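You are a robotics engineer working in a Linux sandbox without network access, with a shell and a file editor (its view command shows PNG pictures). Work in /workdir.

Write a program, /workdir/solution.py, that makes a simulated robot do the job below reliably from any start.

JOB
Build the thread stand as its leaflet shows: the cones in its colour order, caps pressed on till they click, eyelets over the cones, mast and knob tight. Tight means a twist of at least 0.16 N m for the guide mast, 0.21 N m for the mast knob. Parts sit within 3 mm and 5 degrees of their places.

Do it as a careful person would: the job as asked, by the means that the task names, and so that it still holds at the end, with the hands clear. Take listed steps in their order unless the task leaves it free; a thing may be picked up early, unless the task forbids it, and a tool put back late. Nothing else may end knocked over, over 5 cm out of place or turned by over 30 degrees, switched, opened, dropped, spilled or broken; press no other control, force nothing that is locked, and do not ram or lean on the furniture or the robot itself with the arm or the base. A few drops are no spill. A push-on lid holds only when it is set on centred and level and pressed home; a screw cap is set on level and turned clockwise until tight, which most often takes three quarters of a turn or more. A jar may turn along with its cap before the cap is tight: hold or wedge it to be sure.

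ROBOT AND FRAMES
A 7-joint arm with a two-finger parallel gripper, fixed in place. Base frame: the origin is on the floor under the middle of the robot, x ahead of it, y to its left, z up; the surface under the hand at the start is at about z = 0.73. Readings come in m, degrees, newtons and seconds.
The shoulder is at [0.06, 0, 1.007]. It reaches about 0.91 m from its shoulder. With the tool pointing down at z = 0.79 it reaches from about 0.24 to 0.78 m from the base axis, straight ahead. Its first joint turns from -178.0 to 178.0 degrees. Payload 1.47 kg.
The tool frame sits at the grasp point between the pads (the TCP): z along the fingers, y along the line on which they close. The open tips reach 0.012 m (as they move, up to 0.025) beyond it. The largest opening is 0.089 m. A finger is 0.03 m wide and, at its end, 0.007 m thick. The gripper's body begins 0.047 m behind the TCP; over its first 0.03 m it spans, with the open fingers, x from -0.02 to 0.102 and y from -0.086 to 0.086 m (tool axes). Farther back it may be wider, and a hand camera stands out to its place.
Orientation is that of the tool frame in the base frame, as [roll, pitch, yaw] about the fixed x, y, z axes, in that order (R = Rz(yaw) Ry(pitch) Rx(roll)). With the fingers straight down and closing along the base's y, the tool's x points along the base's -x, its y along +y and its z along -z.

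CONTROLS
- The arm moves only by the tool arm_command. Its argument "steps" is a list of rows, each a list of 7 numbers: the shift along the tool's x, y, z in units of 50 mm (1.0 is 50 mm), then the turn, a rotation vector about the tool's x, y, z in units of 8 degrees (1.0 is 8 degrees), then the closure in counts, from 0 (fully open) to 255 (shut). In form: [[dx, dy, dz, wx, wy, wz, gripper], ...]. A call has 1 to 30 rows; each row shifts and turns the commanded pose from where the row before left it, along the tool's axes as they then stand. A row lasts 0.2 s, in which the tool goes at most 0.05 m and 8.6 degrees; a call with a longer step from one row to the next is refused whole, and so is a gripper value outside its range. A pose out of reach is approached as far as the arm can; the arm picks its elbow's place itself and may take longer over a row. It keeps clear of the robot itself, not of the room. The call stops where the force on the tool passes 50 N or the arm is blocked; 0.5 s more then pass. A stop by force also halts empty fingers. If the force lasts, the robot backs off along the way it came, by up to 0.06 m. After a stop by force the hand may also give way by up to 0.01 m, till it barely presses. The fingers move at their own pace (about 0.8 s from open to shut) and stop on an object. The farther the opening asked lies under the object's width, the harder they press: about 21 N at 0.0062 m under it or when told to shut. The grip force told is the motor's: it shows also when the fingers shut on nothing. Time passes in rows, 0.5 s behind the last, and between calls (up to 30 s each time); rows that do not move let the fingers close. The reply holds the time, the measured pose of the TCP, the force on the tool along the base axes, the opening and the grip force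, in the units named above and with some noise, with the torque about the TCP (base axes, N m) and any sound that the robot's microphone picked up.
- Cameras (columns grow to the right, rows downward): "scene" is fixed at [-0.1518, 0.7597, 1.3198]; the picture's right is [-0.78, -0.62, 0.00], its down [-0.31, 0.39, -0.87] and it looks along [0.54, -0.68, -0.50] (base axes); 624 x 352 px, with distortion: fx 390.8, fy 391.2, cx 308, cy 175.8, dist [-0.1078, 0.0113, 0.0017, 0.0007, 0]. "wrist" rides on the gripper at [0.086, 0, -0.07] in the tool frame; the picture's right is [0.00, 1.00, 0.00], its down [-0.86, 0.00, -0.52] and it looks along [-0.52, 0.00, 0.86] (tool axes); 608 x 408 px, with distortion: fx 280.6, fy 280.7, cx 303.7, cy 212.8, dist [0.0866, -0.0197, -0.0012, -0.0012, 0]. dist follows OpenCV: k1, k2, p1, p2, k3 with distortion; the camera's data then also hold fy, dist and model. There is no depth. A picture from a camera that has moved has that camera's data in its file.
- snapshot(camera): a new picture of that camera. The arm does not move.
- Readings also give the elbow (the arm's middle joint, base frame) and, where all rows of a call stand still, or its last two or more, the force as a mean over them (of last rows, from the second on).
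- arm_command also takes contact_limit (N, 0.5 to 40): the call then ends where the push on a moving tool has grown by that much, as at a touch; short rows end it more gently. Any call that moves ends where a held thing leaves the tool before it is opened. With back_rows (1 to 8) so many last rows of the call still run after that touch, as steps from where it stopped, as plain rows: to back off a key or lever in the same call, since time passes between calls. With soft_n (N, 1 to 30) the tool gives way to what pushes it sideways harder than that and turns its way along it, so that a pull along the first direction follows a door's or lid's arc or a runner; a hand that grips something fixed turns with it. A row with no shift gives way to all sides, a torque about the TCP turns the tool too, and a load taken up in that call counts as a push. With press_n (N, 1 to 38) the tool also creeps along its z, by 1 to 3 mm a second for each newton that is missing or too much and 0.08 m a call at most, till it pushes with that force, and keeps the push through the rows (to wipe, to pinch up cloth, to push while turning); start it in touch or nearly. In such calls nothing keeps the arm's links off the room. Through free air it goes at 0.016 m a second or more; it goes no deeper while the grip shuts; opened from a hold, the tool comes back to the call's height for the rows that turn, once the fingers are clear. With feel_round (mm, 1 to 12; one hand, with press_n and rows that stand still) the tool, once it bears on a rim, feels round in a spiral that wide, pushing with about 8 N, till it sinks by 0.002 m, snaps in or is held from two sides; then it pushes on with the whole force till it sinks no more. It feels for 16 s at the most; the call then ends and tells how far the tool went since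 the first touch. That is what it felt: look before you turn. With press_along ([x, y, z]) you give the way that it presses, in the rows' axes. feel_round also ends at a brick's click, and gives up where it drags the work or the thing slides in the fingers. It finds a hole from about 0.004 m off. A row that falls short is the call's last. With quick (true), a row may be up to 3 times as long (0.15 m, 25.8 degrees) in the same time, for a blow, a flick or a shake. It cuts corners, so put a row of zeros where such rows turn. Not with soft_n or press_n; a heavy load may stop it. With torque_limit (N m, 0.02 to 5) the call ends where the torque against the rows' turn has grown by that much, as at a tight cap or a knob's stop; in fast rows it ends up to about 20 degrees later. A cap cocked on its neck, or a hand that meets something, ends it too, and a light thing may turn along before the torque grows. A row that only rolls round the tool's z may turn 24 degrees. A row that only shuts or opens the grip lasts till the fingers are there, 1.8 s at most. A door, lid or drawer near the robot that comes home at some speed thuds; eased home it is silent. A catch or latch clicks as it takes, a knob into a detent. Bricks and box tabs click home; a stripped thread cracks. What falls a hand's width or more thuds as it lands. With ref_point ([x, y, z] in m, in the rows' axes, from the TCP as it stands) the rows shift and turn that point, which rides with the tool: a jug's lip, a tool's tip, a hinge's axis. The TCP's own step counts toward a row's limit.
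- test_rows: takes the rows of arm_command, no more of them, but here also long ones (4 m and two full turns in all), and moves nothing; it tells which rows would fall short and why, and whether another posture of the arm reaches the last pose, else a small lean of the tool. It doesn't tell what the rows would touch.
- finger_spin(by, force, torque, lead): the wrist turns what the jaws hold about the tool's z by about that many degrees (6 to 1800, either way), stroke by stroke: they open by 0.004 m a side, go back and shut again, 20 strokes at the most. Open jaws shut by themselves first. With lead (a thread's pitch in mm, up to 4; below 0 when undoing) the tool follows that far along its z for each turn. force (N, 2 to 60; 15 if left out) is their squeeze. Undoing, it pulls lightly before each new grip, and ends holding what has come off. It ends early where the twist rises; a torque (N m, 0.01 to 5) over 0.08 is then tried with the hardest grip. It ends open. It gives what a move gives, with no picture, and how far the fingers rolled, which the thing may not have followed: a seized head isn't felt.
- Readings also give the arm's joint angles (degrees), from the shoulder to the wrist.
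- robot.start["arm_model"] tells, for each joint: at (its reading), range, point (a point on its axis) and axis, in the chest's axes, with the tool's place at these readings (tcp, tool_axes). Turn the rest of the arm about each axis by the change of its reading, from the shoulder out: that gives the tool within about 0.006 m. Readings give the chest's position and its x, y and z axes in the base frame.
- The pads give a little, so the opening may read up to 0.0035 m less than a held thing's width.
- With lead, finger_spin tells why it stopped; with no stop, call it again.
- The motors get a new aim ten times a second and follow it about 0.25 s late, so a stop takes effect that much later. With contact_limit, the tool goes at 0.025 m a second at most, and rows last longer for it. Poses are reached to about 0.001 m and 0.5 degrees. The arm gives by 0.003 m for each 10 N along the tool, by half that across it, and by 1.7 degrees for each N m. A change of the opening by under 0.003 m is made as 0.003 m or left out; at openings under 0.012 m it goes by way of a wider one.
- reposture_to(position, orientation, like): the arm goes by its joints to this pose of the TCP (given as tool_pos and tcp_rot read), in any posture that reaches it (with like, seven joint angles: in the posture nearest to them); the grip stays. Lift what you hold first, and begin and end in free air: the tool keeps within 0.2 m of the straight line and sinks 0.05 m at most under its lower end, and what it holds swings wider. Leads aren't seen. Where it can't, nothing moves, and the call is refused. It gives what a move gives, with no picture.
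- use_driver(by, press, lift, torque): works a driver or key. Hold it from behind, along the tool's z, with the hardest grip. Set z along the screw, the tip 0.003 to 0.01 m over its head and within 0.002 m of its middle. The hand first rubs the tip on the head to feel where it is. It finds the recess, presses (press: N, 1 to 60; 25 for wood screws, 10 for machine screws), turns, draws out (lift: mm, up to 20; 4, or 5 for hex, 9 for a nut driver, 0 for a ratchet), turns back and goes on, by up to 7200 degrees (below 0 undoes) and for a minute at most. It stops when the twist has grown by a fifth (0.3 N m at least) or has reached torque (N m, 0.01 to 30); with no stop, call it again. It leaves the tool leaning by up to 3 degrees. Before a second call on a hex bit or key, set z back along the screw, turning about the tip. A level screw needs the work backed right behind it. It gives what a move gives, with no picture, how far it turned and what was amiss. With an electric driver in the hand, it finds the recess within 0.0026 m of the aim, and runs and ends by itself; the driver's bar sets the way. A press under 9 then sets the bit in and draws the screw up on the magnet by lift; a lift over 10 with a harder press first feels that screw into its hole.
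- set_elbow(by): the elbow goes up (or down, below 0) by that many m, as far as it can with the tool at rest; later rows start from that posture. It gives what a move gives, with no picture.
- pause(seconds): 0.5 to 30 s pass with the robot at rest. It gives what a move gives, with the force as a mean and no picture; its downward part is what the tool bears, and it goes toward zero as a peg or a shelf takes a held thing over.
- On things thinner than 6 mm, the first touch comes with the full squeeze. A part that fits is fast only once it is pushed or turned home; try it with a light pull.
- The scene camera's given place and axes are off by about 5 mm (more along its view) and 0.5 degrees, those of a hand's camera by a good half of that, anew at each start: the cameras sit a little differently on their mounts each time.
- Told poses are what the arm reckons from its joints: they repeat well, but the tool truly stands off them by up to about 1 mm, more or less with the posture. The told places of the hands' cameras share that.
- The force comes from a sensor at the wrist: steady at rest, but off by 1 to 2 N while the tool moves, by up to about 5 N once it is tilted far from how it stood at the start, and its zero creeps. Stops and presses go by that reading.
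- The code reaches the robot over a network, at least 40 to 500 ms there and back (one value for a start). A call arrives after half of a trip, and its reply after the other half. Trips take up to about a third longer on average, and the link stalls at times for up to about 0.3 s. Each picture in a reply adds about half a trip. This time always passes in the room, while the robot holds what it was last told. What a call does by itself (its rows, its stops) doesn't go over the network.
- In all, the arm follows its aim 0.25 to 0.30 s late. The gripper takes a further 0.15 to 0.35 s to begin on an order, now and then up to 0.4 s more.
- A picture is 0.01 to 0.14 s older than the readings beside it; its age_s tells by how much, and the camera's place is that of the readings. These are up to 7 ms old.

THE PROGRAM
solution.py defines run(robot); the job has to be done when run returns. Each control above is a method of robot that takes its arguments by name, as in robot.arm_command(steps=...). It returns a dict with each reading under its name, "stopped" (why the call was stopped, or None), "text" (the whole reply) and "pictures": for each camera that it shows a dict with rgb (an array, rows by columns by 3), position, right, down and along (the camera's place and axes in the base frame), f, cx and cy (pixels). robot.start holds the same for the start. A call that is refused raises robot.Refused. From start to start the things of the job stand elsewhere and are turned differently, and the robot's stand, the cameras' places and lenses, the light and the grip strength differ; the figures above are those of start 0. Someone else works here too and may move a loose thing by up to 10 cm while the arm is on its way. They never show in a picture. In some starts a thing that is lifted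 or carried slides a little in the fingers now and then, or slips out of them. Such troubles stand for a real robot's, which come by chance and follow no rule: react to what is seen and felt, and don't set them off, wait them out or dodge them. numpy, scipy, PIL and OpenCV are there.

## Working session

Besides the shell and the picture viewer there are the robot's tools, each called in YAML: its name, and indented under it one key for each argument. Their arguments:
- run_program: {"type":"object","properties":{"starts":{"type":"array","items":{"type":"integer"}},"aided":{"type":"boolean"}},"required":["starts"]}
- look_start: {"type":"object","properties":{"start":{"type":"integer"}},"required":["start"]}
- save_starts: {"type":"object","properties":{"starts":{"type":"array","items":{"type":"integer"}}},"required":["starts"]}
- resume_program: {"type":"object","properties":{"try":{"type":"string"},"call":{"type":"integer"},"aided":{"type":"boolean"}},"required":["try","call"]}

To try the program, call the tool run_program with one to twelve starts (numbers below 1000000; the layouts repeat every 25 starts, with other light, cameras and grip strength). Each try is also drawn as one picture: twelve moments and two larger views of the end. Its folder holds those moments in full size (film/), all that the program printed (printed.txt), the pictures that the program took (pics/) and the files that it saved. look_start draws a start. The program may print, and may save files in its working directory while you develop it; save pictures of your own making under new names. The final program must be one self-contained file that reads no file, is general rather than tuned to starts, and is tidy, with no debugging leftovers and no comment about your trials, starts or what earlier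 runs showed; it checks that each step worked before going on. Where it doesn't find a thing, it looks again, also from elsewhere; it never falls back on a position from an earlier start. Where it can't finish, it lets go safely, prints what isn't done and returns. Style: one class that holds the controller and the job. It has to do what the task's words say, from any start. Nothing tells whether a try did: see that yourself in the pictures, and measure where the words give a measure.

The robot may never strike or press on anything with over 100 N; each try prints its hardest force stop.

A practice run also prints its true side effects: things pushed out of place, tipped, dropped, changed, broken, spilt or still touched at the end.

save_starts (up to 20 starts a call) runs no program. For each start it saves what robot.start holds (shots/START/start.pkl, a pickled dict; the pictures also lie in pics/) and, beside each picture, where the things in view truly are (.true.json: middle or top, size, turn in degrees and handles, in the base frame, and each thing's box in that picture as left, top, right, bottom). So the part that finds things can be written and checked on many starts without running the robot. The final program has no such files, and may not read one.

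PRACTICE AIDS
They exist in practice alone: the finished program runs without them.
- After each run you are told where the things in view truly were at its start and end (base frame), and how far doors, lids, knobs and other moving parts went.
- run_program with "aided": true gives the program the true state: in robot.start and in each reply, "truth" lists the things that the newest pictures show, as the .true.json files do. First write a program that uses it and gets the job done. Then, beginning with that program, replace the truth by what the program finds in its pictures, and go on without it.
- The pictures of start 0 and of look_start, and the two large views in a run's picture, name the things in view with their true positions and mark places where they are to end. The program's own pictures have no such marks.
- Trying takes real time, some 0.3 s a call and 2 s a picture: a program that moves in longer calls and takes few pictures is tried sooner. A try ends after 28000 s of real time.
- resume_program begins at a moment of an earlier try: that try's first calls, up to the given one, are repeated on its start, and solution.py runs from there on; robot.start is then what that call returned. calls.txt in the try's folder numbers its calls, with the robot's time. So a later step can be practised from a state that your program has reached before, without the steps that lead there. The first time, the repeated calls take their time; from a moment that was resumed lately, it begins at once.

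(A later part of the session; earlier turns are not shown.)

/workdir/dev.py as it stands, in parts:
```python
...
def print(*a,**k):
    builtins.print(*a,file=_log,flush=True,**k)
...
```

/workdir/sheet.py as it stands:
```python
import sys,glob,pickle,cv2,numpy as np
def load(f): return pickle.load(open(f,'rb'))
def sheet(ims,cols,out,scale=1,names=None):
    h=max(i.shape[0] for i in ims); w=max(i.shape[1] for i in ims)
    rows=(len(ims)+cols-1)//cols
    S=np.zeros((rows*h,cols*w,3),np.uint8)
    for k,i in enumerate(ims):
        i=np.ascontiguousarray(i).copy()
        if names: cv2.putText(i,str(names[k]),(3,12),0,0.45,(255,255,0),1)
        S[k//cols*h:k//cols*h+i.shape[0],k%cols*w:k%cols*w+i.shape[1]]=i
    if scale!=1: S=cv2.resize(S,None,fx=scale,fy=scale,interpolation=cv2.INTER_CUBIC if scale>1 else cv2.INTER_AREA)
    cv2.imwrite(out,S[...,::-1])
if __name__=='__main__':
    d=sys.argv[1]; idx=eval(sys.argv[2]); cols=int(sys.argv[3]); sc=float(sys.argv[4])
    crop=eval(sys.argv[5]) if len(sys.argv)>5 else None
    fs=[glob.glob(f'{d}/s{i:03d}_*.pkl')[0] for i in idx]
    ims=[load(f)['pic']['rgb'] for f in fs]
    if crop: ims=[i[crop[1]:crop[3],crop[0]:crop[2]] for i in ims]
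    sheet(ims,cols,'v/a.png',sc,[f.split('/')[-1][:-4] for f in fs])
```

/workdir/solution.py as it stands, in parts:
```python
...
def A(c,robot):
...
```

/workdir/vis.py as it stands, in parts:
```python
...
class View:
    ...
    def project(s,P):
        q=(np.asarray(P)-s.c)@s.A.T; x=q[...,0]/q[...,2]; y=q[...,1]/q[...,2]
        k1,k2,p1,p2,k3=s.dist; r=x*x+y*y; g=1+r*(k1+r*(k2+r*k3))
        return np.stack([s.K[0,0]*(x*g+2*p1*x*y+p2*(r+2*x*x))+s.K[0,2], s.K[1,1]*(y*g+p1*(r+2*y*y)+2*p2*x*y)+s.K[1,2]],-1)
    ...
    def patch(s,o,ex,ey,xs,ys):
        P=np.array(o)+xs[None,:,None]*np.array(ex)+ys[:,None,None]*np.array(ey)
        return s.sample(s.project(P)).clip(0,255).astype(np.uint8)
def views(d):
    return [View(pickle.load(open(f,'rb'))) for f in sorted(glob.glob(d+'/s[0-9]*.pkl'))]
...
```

View /workdir/v/a.png

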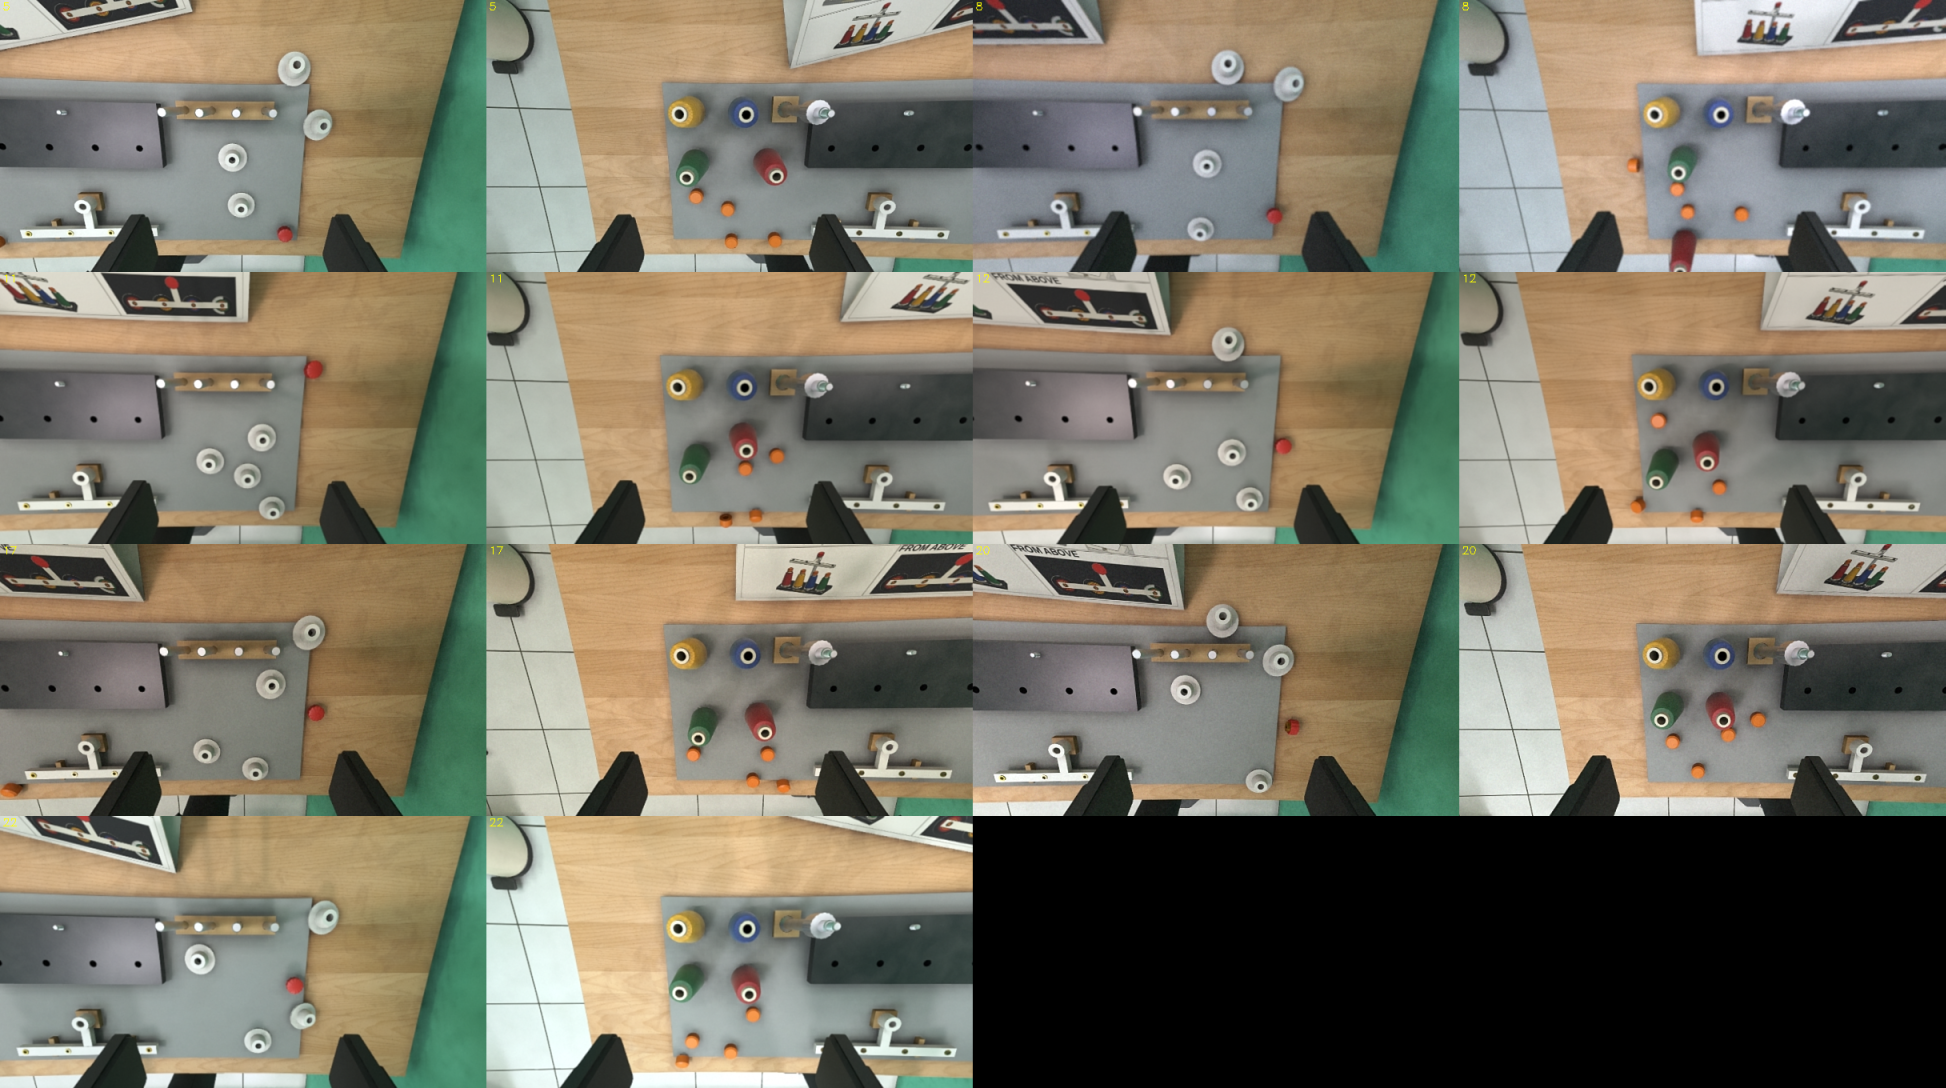

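View /workdir/v/b.png

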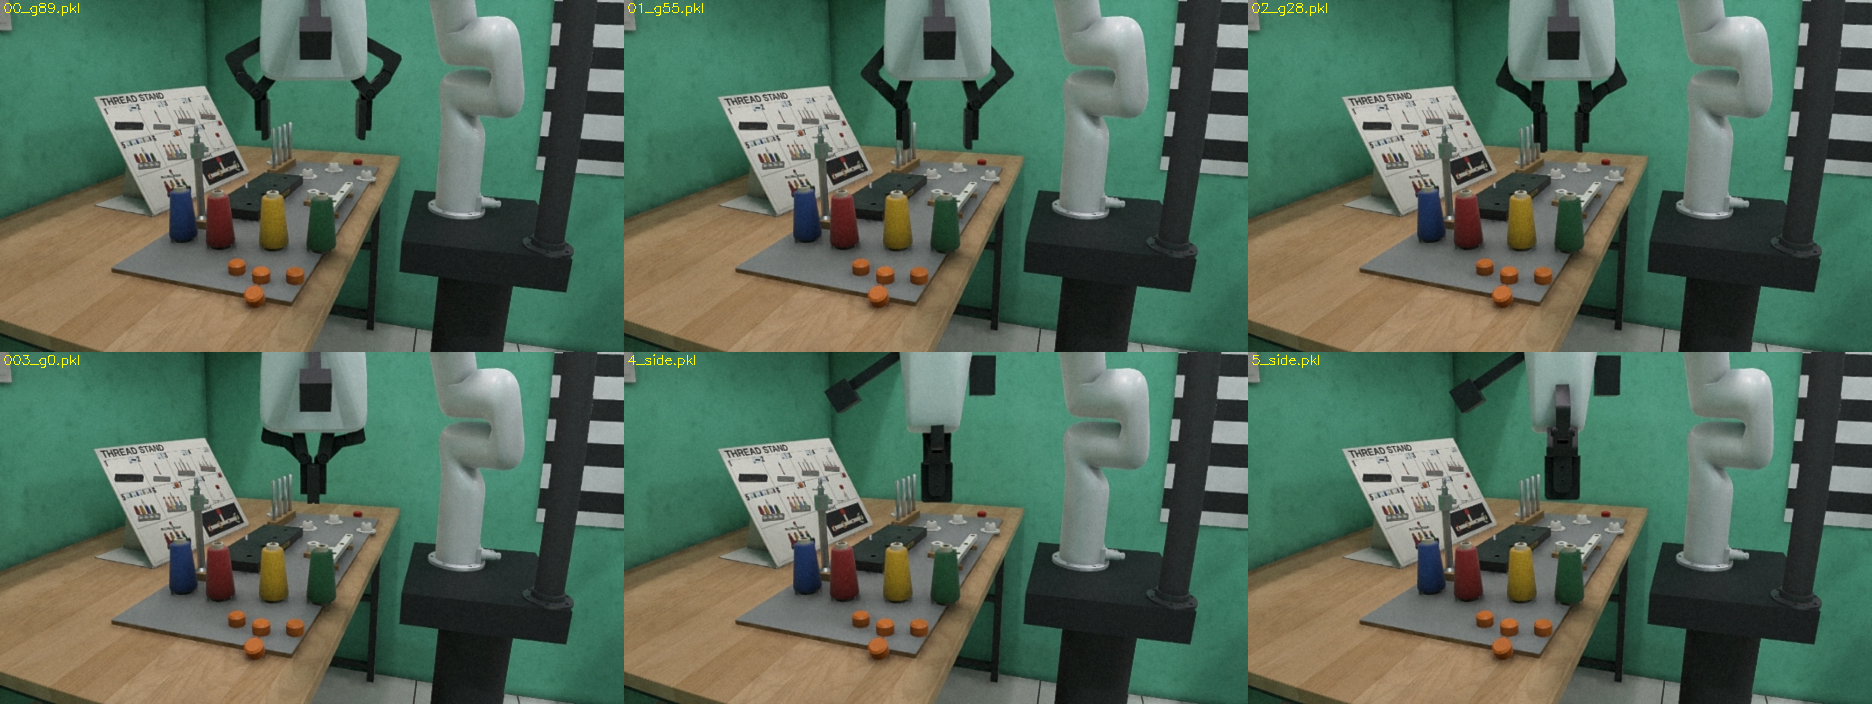

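```bash
cd /workdir && python3 - <<'E'
from vis import *
from sheet import sheet
V=views('runs/009_start100')
ims=[]
for i,v in enumerate(V):
    ax=v.R[:,1] if i<4 else v.R[:,0]
    xs=np.arange(-0.11,0.11,0.0004); ys=np.arange(-0.15,0.04,0.0004)
    im=v.patch(v.p,ax,v.R[:,2],xs,ys); im=(255*(im/255.)**0.6).astype(np.uint8)
    for k in range(-100,101,20):
        x=int((k/1000+0.11)/0.0004); im[::4,x]=(255,0,0); cv2.putText(im,str(k),(x-10,470),0,0.35,(255,255,0),1)
    for k in range(-140,40,20):
        y=int((k/1000+0.15)/0.0004); im[y,::4]=(255,0,0); cv2.putText(im,str(k),(0,y),0,0.35,(255,255,0),1)
    ims.append(im)
sheet(ims,3,'v/a.png')
import pickle
s=pickle.load(open('shots/0/start.pkl','rb')); print(s.keys()); print(s['arm_model'])
E
```

```text
dict_keys(['stopped', 'text', 't', 'tool_pos', 'tcp_rot', 'contact_force', 'torque', 'opening', 'grip_force', 'joint angles', 'elbow', 'chest position', 'chest axes', 'pictures', 'arm_model'])
{'at': [44.99, 2.24, 1.49, 98.9, -0.07, 78.83, -133.61], 'range': [[-175.0, 175.0], [-116.0, 118.0], [-175.0, 175.0], [-3.0, 181.0], [-175.0, 175.0], [-95.0, 178.0], [-175.0, 175.0]], 'point': [[0.06, 0.0, 0.0], [0.06, 0.0, 0.0], [0.0681, 0.0081, 0.2928], [0.1042, 0.0461, 0.2907], [0.3459, 0.3007, 0.3006], [0.3459, 0.3007, 0.3006], [0.3983, 0.3558, 0.2036]], 'axis': [[0.0, 0.0, 1.0], [-0.707, 0.7072, 0.0], [0.0277, 0.0276, 0.9992], [-0.7252, 0.6886, 0.001], [0.6755, 0.7116, -0.1932], [-0.7253, 0.6884, -0.0002], [0.0005, 0.0003, -1.0]], 'slides': [False, False, False, False, False, False, False], 'tcp': [0.3984, 0.3559, 0.0538], 'tool_axes': [[-1.0, -0.0018, -0.0005], [-0.0018, 1.0, 0.0003], [0.0005, 0.0003, -1.0]]}
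```

View /workdir/v/a.png

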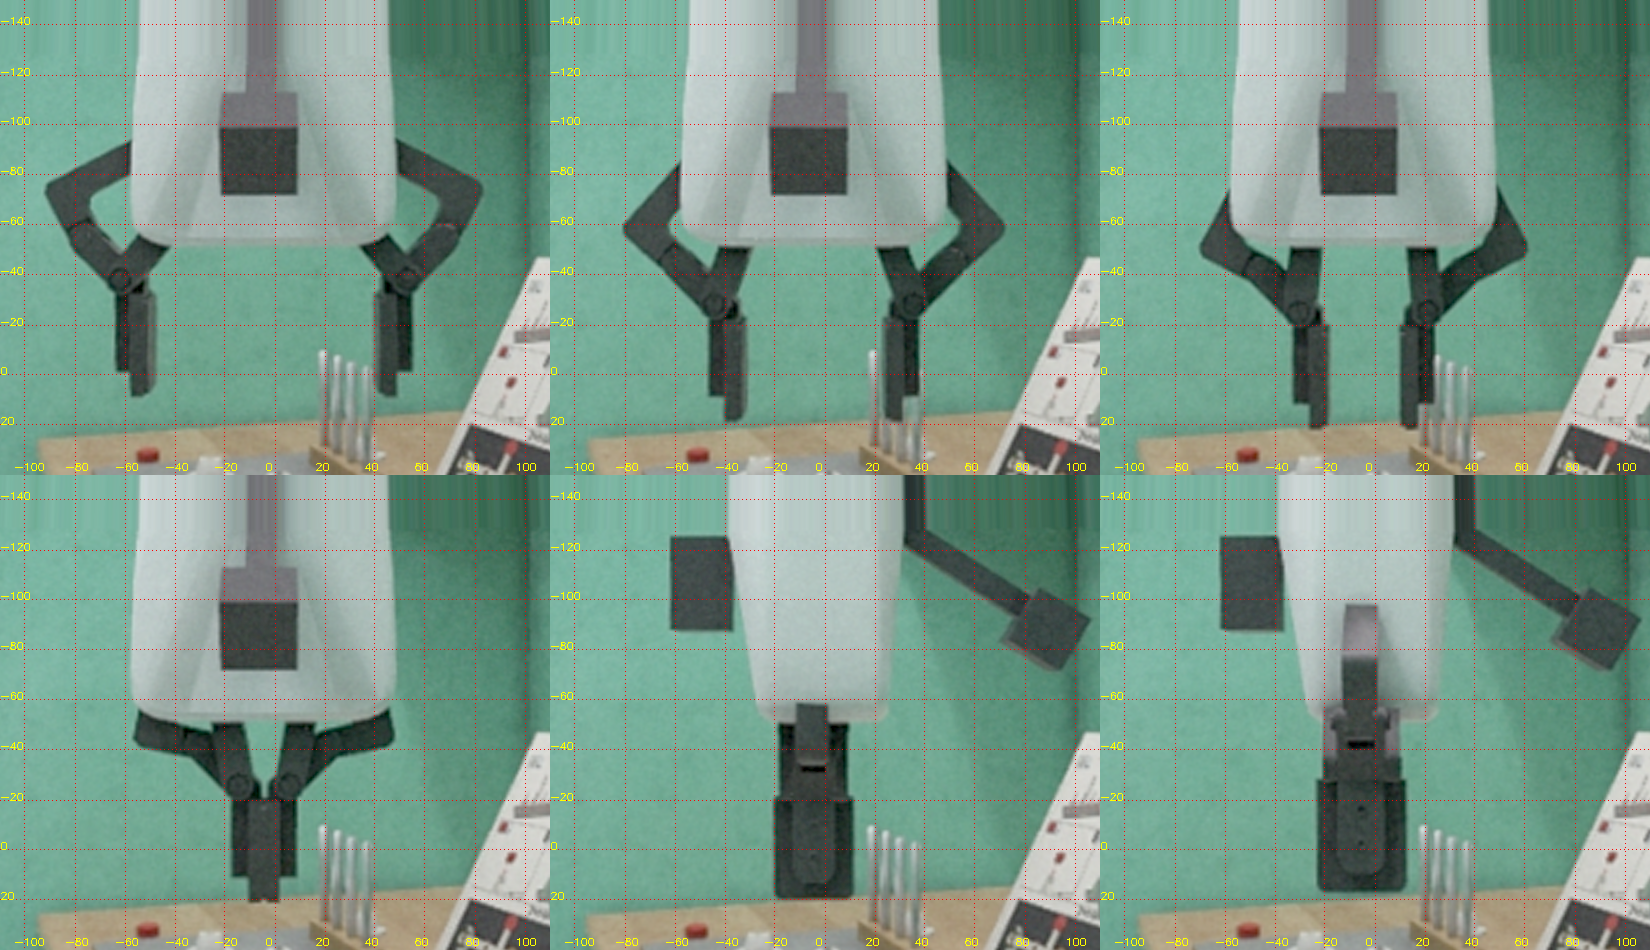

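```bash
cd /workdir
python3 - <<'E'
from vis import *
import collections
np.set_printoptions(precision=2,suppress=True,linewidth=170)
for s in (5,8,11,12,17,18,20,22):
    fs=sorted(glob.glob(f'runs/009_start{s}/s0*.pkl'))[:11]
    acc=collections.defaultdict(list)
    for f in fs:
        d=pickle.load(open(f,'rb')); v=View(d)
        g=[t for t in d['truth'] if t['name']=='thread guide']
        for t in d['truth']:
            p=np.array(t['centre']); n=t['name'].split()[0] if 'cone'==t['name'][-4:] else t['name'].split()[-1]
            if n=='guide':
                a=np.radians(t['yaw']+90); e=np.array([np.cos(a),np.sin(a),0]); e2=np.array([-e[1],e[0],0])
                for nm,q in (('mat',p+e*0.075+e2*0.05-[0,0,0.022]),('wood',p+e*0.24+e2*0.38-[0,0,0.03]),('base',p+e*0.16)):
                    uv=v.project(q)
                    if 5<uv[0]<600 and 5<uv[1]<250 and (q-v.c)@v.A[2]>0: acc[nm].append(v.img[int(uv[1]),int(uv[0])])
                continue
            if n in('red','yellow','blue','green'):
                w=v.c-p; w[2]=0; p=p+w/np.linalg.norm(w)*0.023
            uv=v.project(p)
            if 5<uv[0]<600 and 5<uv[1]<250 and (p-v.c)@v.A[2]>0: acc[n].append(v.img[int(uv[1]),int(uv[0])])
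    print(s,' '.join('%s %s'%(k,np.median(acc[k],0).astype(int)) for k in sorted(acc)))
E
python3 sheet.py runs/005_start0 "range(0,30)" 6 0.5; ls runs/007_* runs/008_* runs/009_start125 runs/009_start25 runs/009_start75 | grep -E "pkl|runs" | tr '\n' ' '
```

```text
5 base [ 95  97 100] blue [67 78 78] cap [227 141  80] green [46 75 53] mat [141 148 147] pin [123 117 104] red [100  50  49] seat [152 159 154] wood [136 141 139] yellow [134 107  45]
8 base [ 89  90 101] blue [84 79 89] cap [194 140  78] green [46 78 61] mat [129 136 143] pin [108 101  99] seat [190 202 203] wood [137 141 151] yellow [150 121  53]
11 base [84 82 83] blue [63 74 75] cap [218 127  71] green [42 68 45] mat [124 126 121] pin [122 112  95] red [86 43 40] seat [154 154 146] wood [137 138 132] yellow [130 102  42]
12 base [78 76 76] blue [57 66 69] cap [175 131 102] green [138 142 121] mat [128 128 123] pin [110 100  89] red [85 43 39] seat [158 157 149] wood [121 120 113] yellow [107  84  38]
17 base [82 78 75] blue [69 73 64] cap [219 123  63] green [41 65 43] mat [133 133 123] pin [103 102  93] red [95 43 38] seat [76 72 64] wood [130 128 119] yellow [129  94  37]
18 base [83 88 89] blue [77 93 88] cap [229 152  90] green [31 62 40] mat [154 164 164] pin [131 141 133] red [102  48  46] seat [64 67 65] wood [149 158 156] yellow [149 122  55]
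20 base [76 73 74] blue [68 77 84] cap [229 139  79] green [38 60 40] mat [126 127 126] pin [108  97  86] red [94 46 43] seat [141 141 134] wood [124 124 119] yellow [120  91  34]
22 base [81 84 84] blue [ 73  90 102] cap [243 158  93] green [57 82 59] mat [133 144 142] pin [120 119 105] red [100  55  53] seat [179 191 182] wood [136 146 140] yellow [181 180 157]
runs/007_start0: s000_pin.pkl s001_pinheld.pkl s002_pinin.pkl s003_pinin.pkl s004_seat.pkl s005_seatheld.pkl s006_seaton.pkl s007_seatdown.pkl s008_cone.pkl s009_coneheld.pkl s010_coneon.pkl s011_coneon.pkl s012_cap.pkl s013_capheld.pkl s014_capon.pkl s015_capon.pkl s016_capon.pkl s017_end.pkl runs/007_start25: s000_mast.pkl s001_guide.pkl s002_guide.pkl s003_guideheld.pkl s004_guideheld.pkl s005_guideheld.pkl s006_guideon.pkl s007_guideon.pkl s008_knob.pkl s009_knobheld.pkl s010_knobon.pkl s011_end.pkl s012_end.pkl runs/008_start25: s000_pin.pkl s001_pinheld.pkl s002_pinin.pkl s003_pinin.pkl s004_seat.pkl s005_seatheld.pkl s006_seaton.pkl s007_seatdown.pkl s008_cone.pkl s009_coneheld.pkl s010_coneon.pkl s011_coneon.pkl s012_cap.pkl s013_capheld.pkl s014_capon.pkl s015_capon.pkl s016_capon.pkl s017_end.pkl runs/008_start50: s000_mast.pkl s001_guide.pkl s002_guide.pkl s003_guideheld.pkl s004_guideheld.pkl s005_guideon.pkl s006_guideon.pkl s007_knob.pkl s008_knobheld.pkl s009_knobon.pkl s010_turn.pkl s011_turn.pkl s012_turn.pkl s013_turn.pkl s014_turn.pkl s015_turn.pkl s016_turn.pkl s017_turn.pkl s018_turn.pkl s019_end.pkl s020_end.pkl runs/009_start125: s000_mast.pkl s001_guide.pkl s002_guide.pkl s003_guideheld.pkl s004_guideheld.pkl s005_guideon.pkl s006_guideon.pkl s007_knobheld.pkl s008_knobon.pkl s009_turn.pkl s010_turn.pkl s011_turn.pkl s012_turn.pkl s013_turn.pkl s014_turn.pkl s015_turn.pkl s016_turn.pkl s017_turn.pkl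 s018_pre.pkl s019_spun.pkl s020_spun.pkl s021_spun.pkl s022_spun.pkl s023_end.pkl s024_end.pkl runs/009_start25: s000_pinheld.pkl s001_pinin.pkl s002_pinin.pkl s003_seatheld.pkl s004_seatdown.pkl s005_seatdown.pkl s006_coneheld.pkl s007_coneon.pkl s008_coneon.pkl s009_capheld.pkl s010_capon.pkl s011_capon.pkl s012_capon.pkl runs/009_start75: s000_pinheld.pkl s001_pinin.pkl s002_pinin.pkl s003_seatheld.pkl s004_seatdown.pkl s005_seatdown.pkl s006_coneheld.pkl s007_coneon.pkl s008_coneon.pkl s009_capheld.pkl s010_capon.pkl s011_capon.pkl s012_capon.pkl 
```

View /workdir/v/a.png

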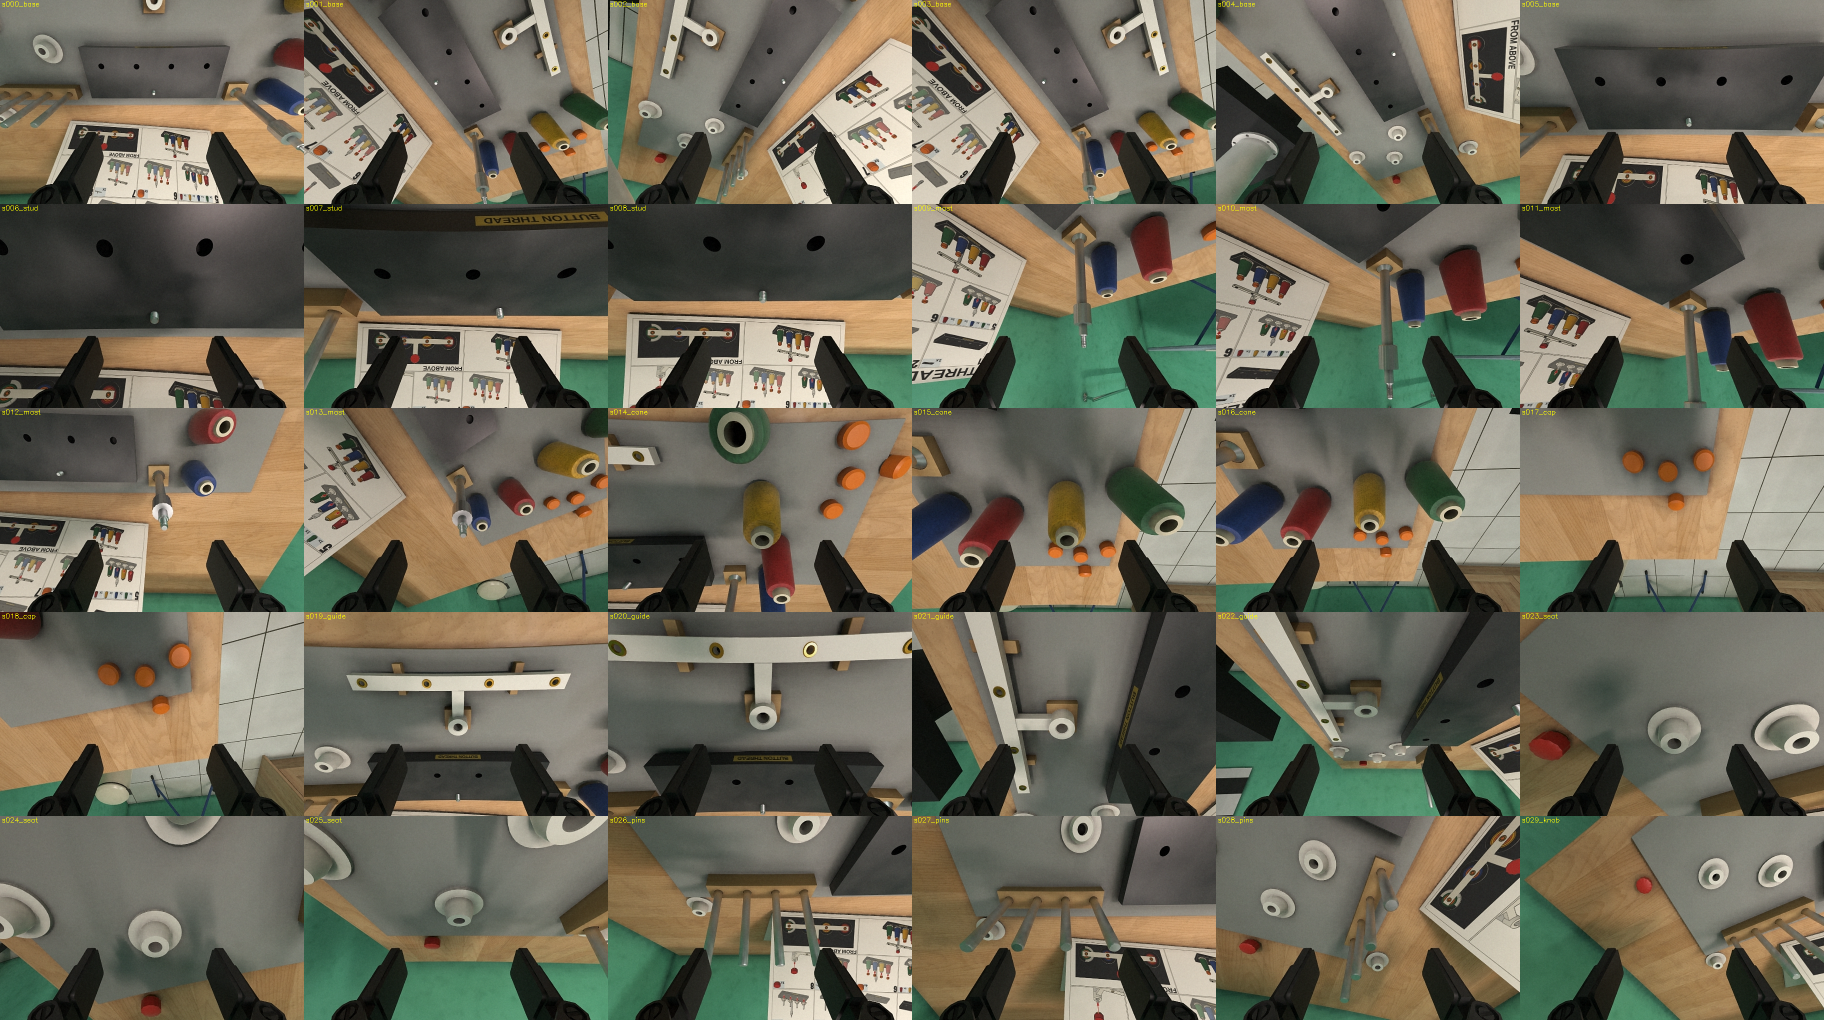

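```bash
cd /workdir && ls runs/004_start0 runs/004_start0/pics && python3 - <<'E'
import pickle,cv2,numpy as np,glob
from sheet import sheet
ims=[]
for s in range(25):
    d=pickle.load(open(f'shots/{s}/start.pkl','rb'))
    ims.append(d['pictures']['wrist']['rgb'])
sheet(ims,5,'v/b.png',0.6,list(range(25)))
E
```

```text
runs/004_start0:
calls.txt
film
film.png
pics
printed.txt
solution.py

runs/004_start0/pics:
000_scene.json
000_scene.png
000_wrist.json
000_wrist.png
002_wrist.json
002_wrist.png
005_wrist.json
005_wrist.png
007_wrist.json
007_wrist.png
010_wrist.json
010_wrist.png
012_wrist.json
012_wrist.png
014_wrist.json
014_wrist.png
017_wrist.json
017_wrist.png
```

View /workdir/v/b.png

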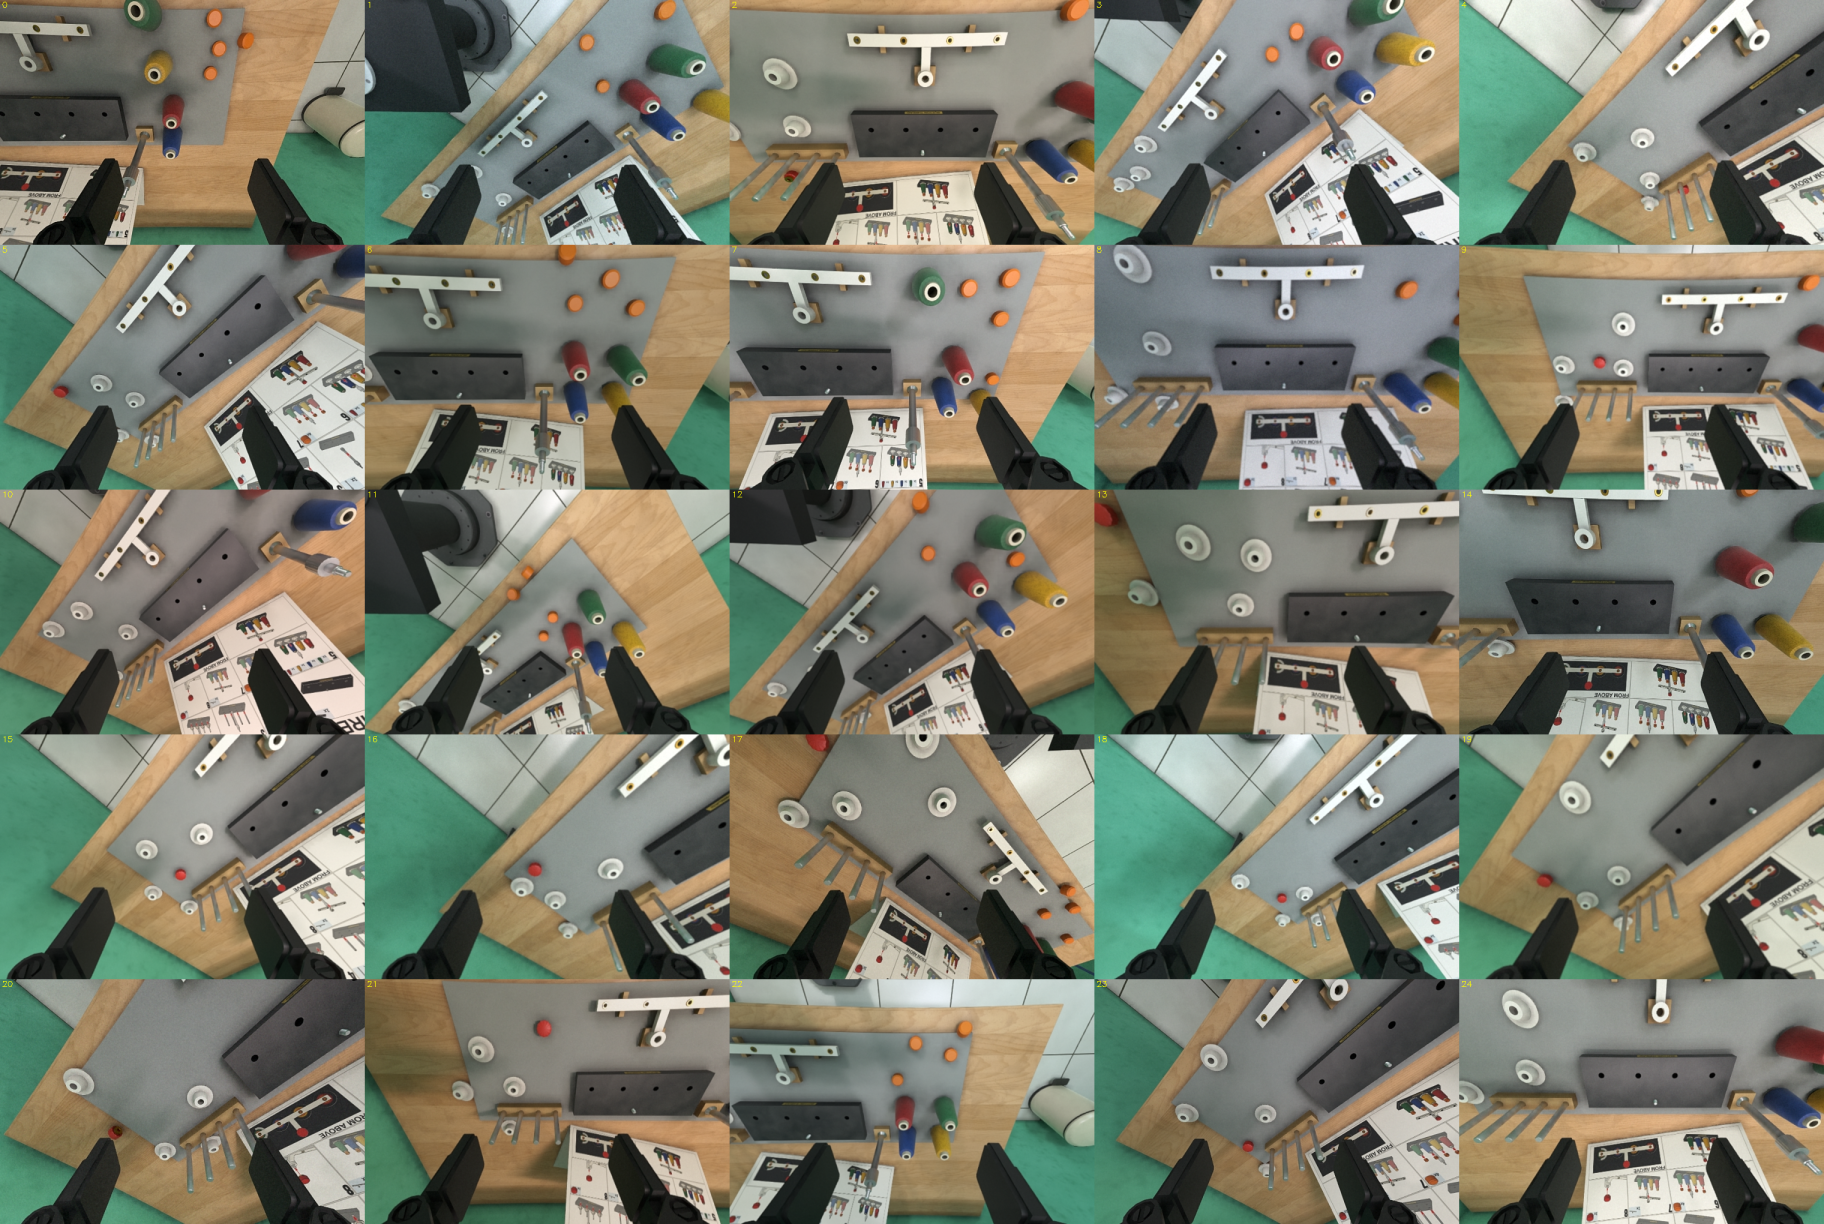

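```bash
cd /workdir && python3 - <<'E'
import cv2,glob
from sheet import sheet
fs=sorted(glob.glob('runs/004_start0/pics/0*_wrist.png'))[1:]
sheet([cv2.imread(f)[...,::-1] for f in fs[:6]],3,'v/b.png',1,[f[-13:] for f in fs])
E
```

```text
(no output)
```

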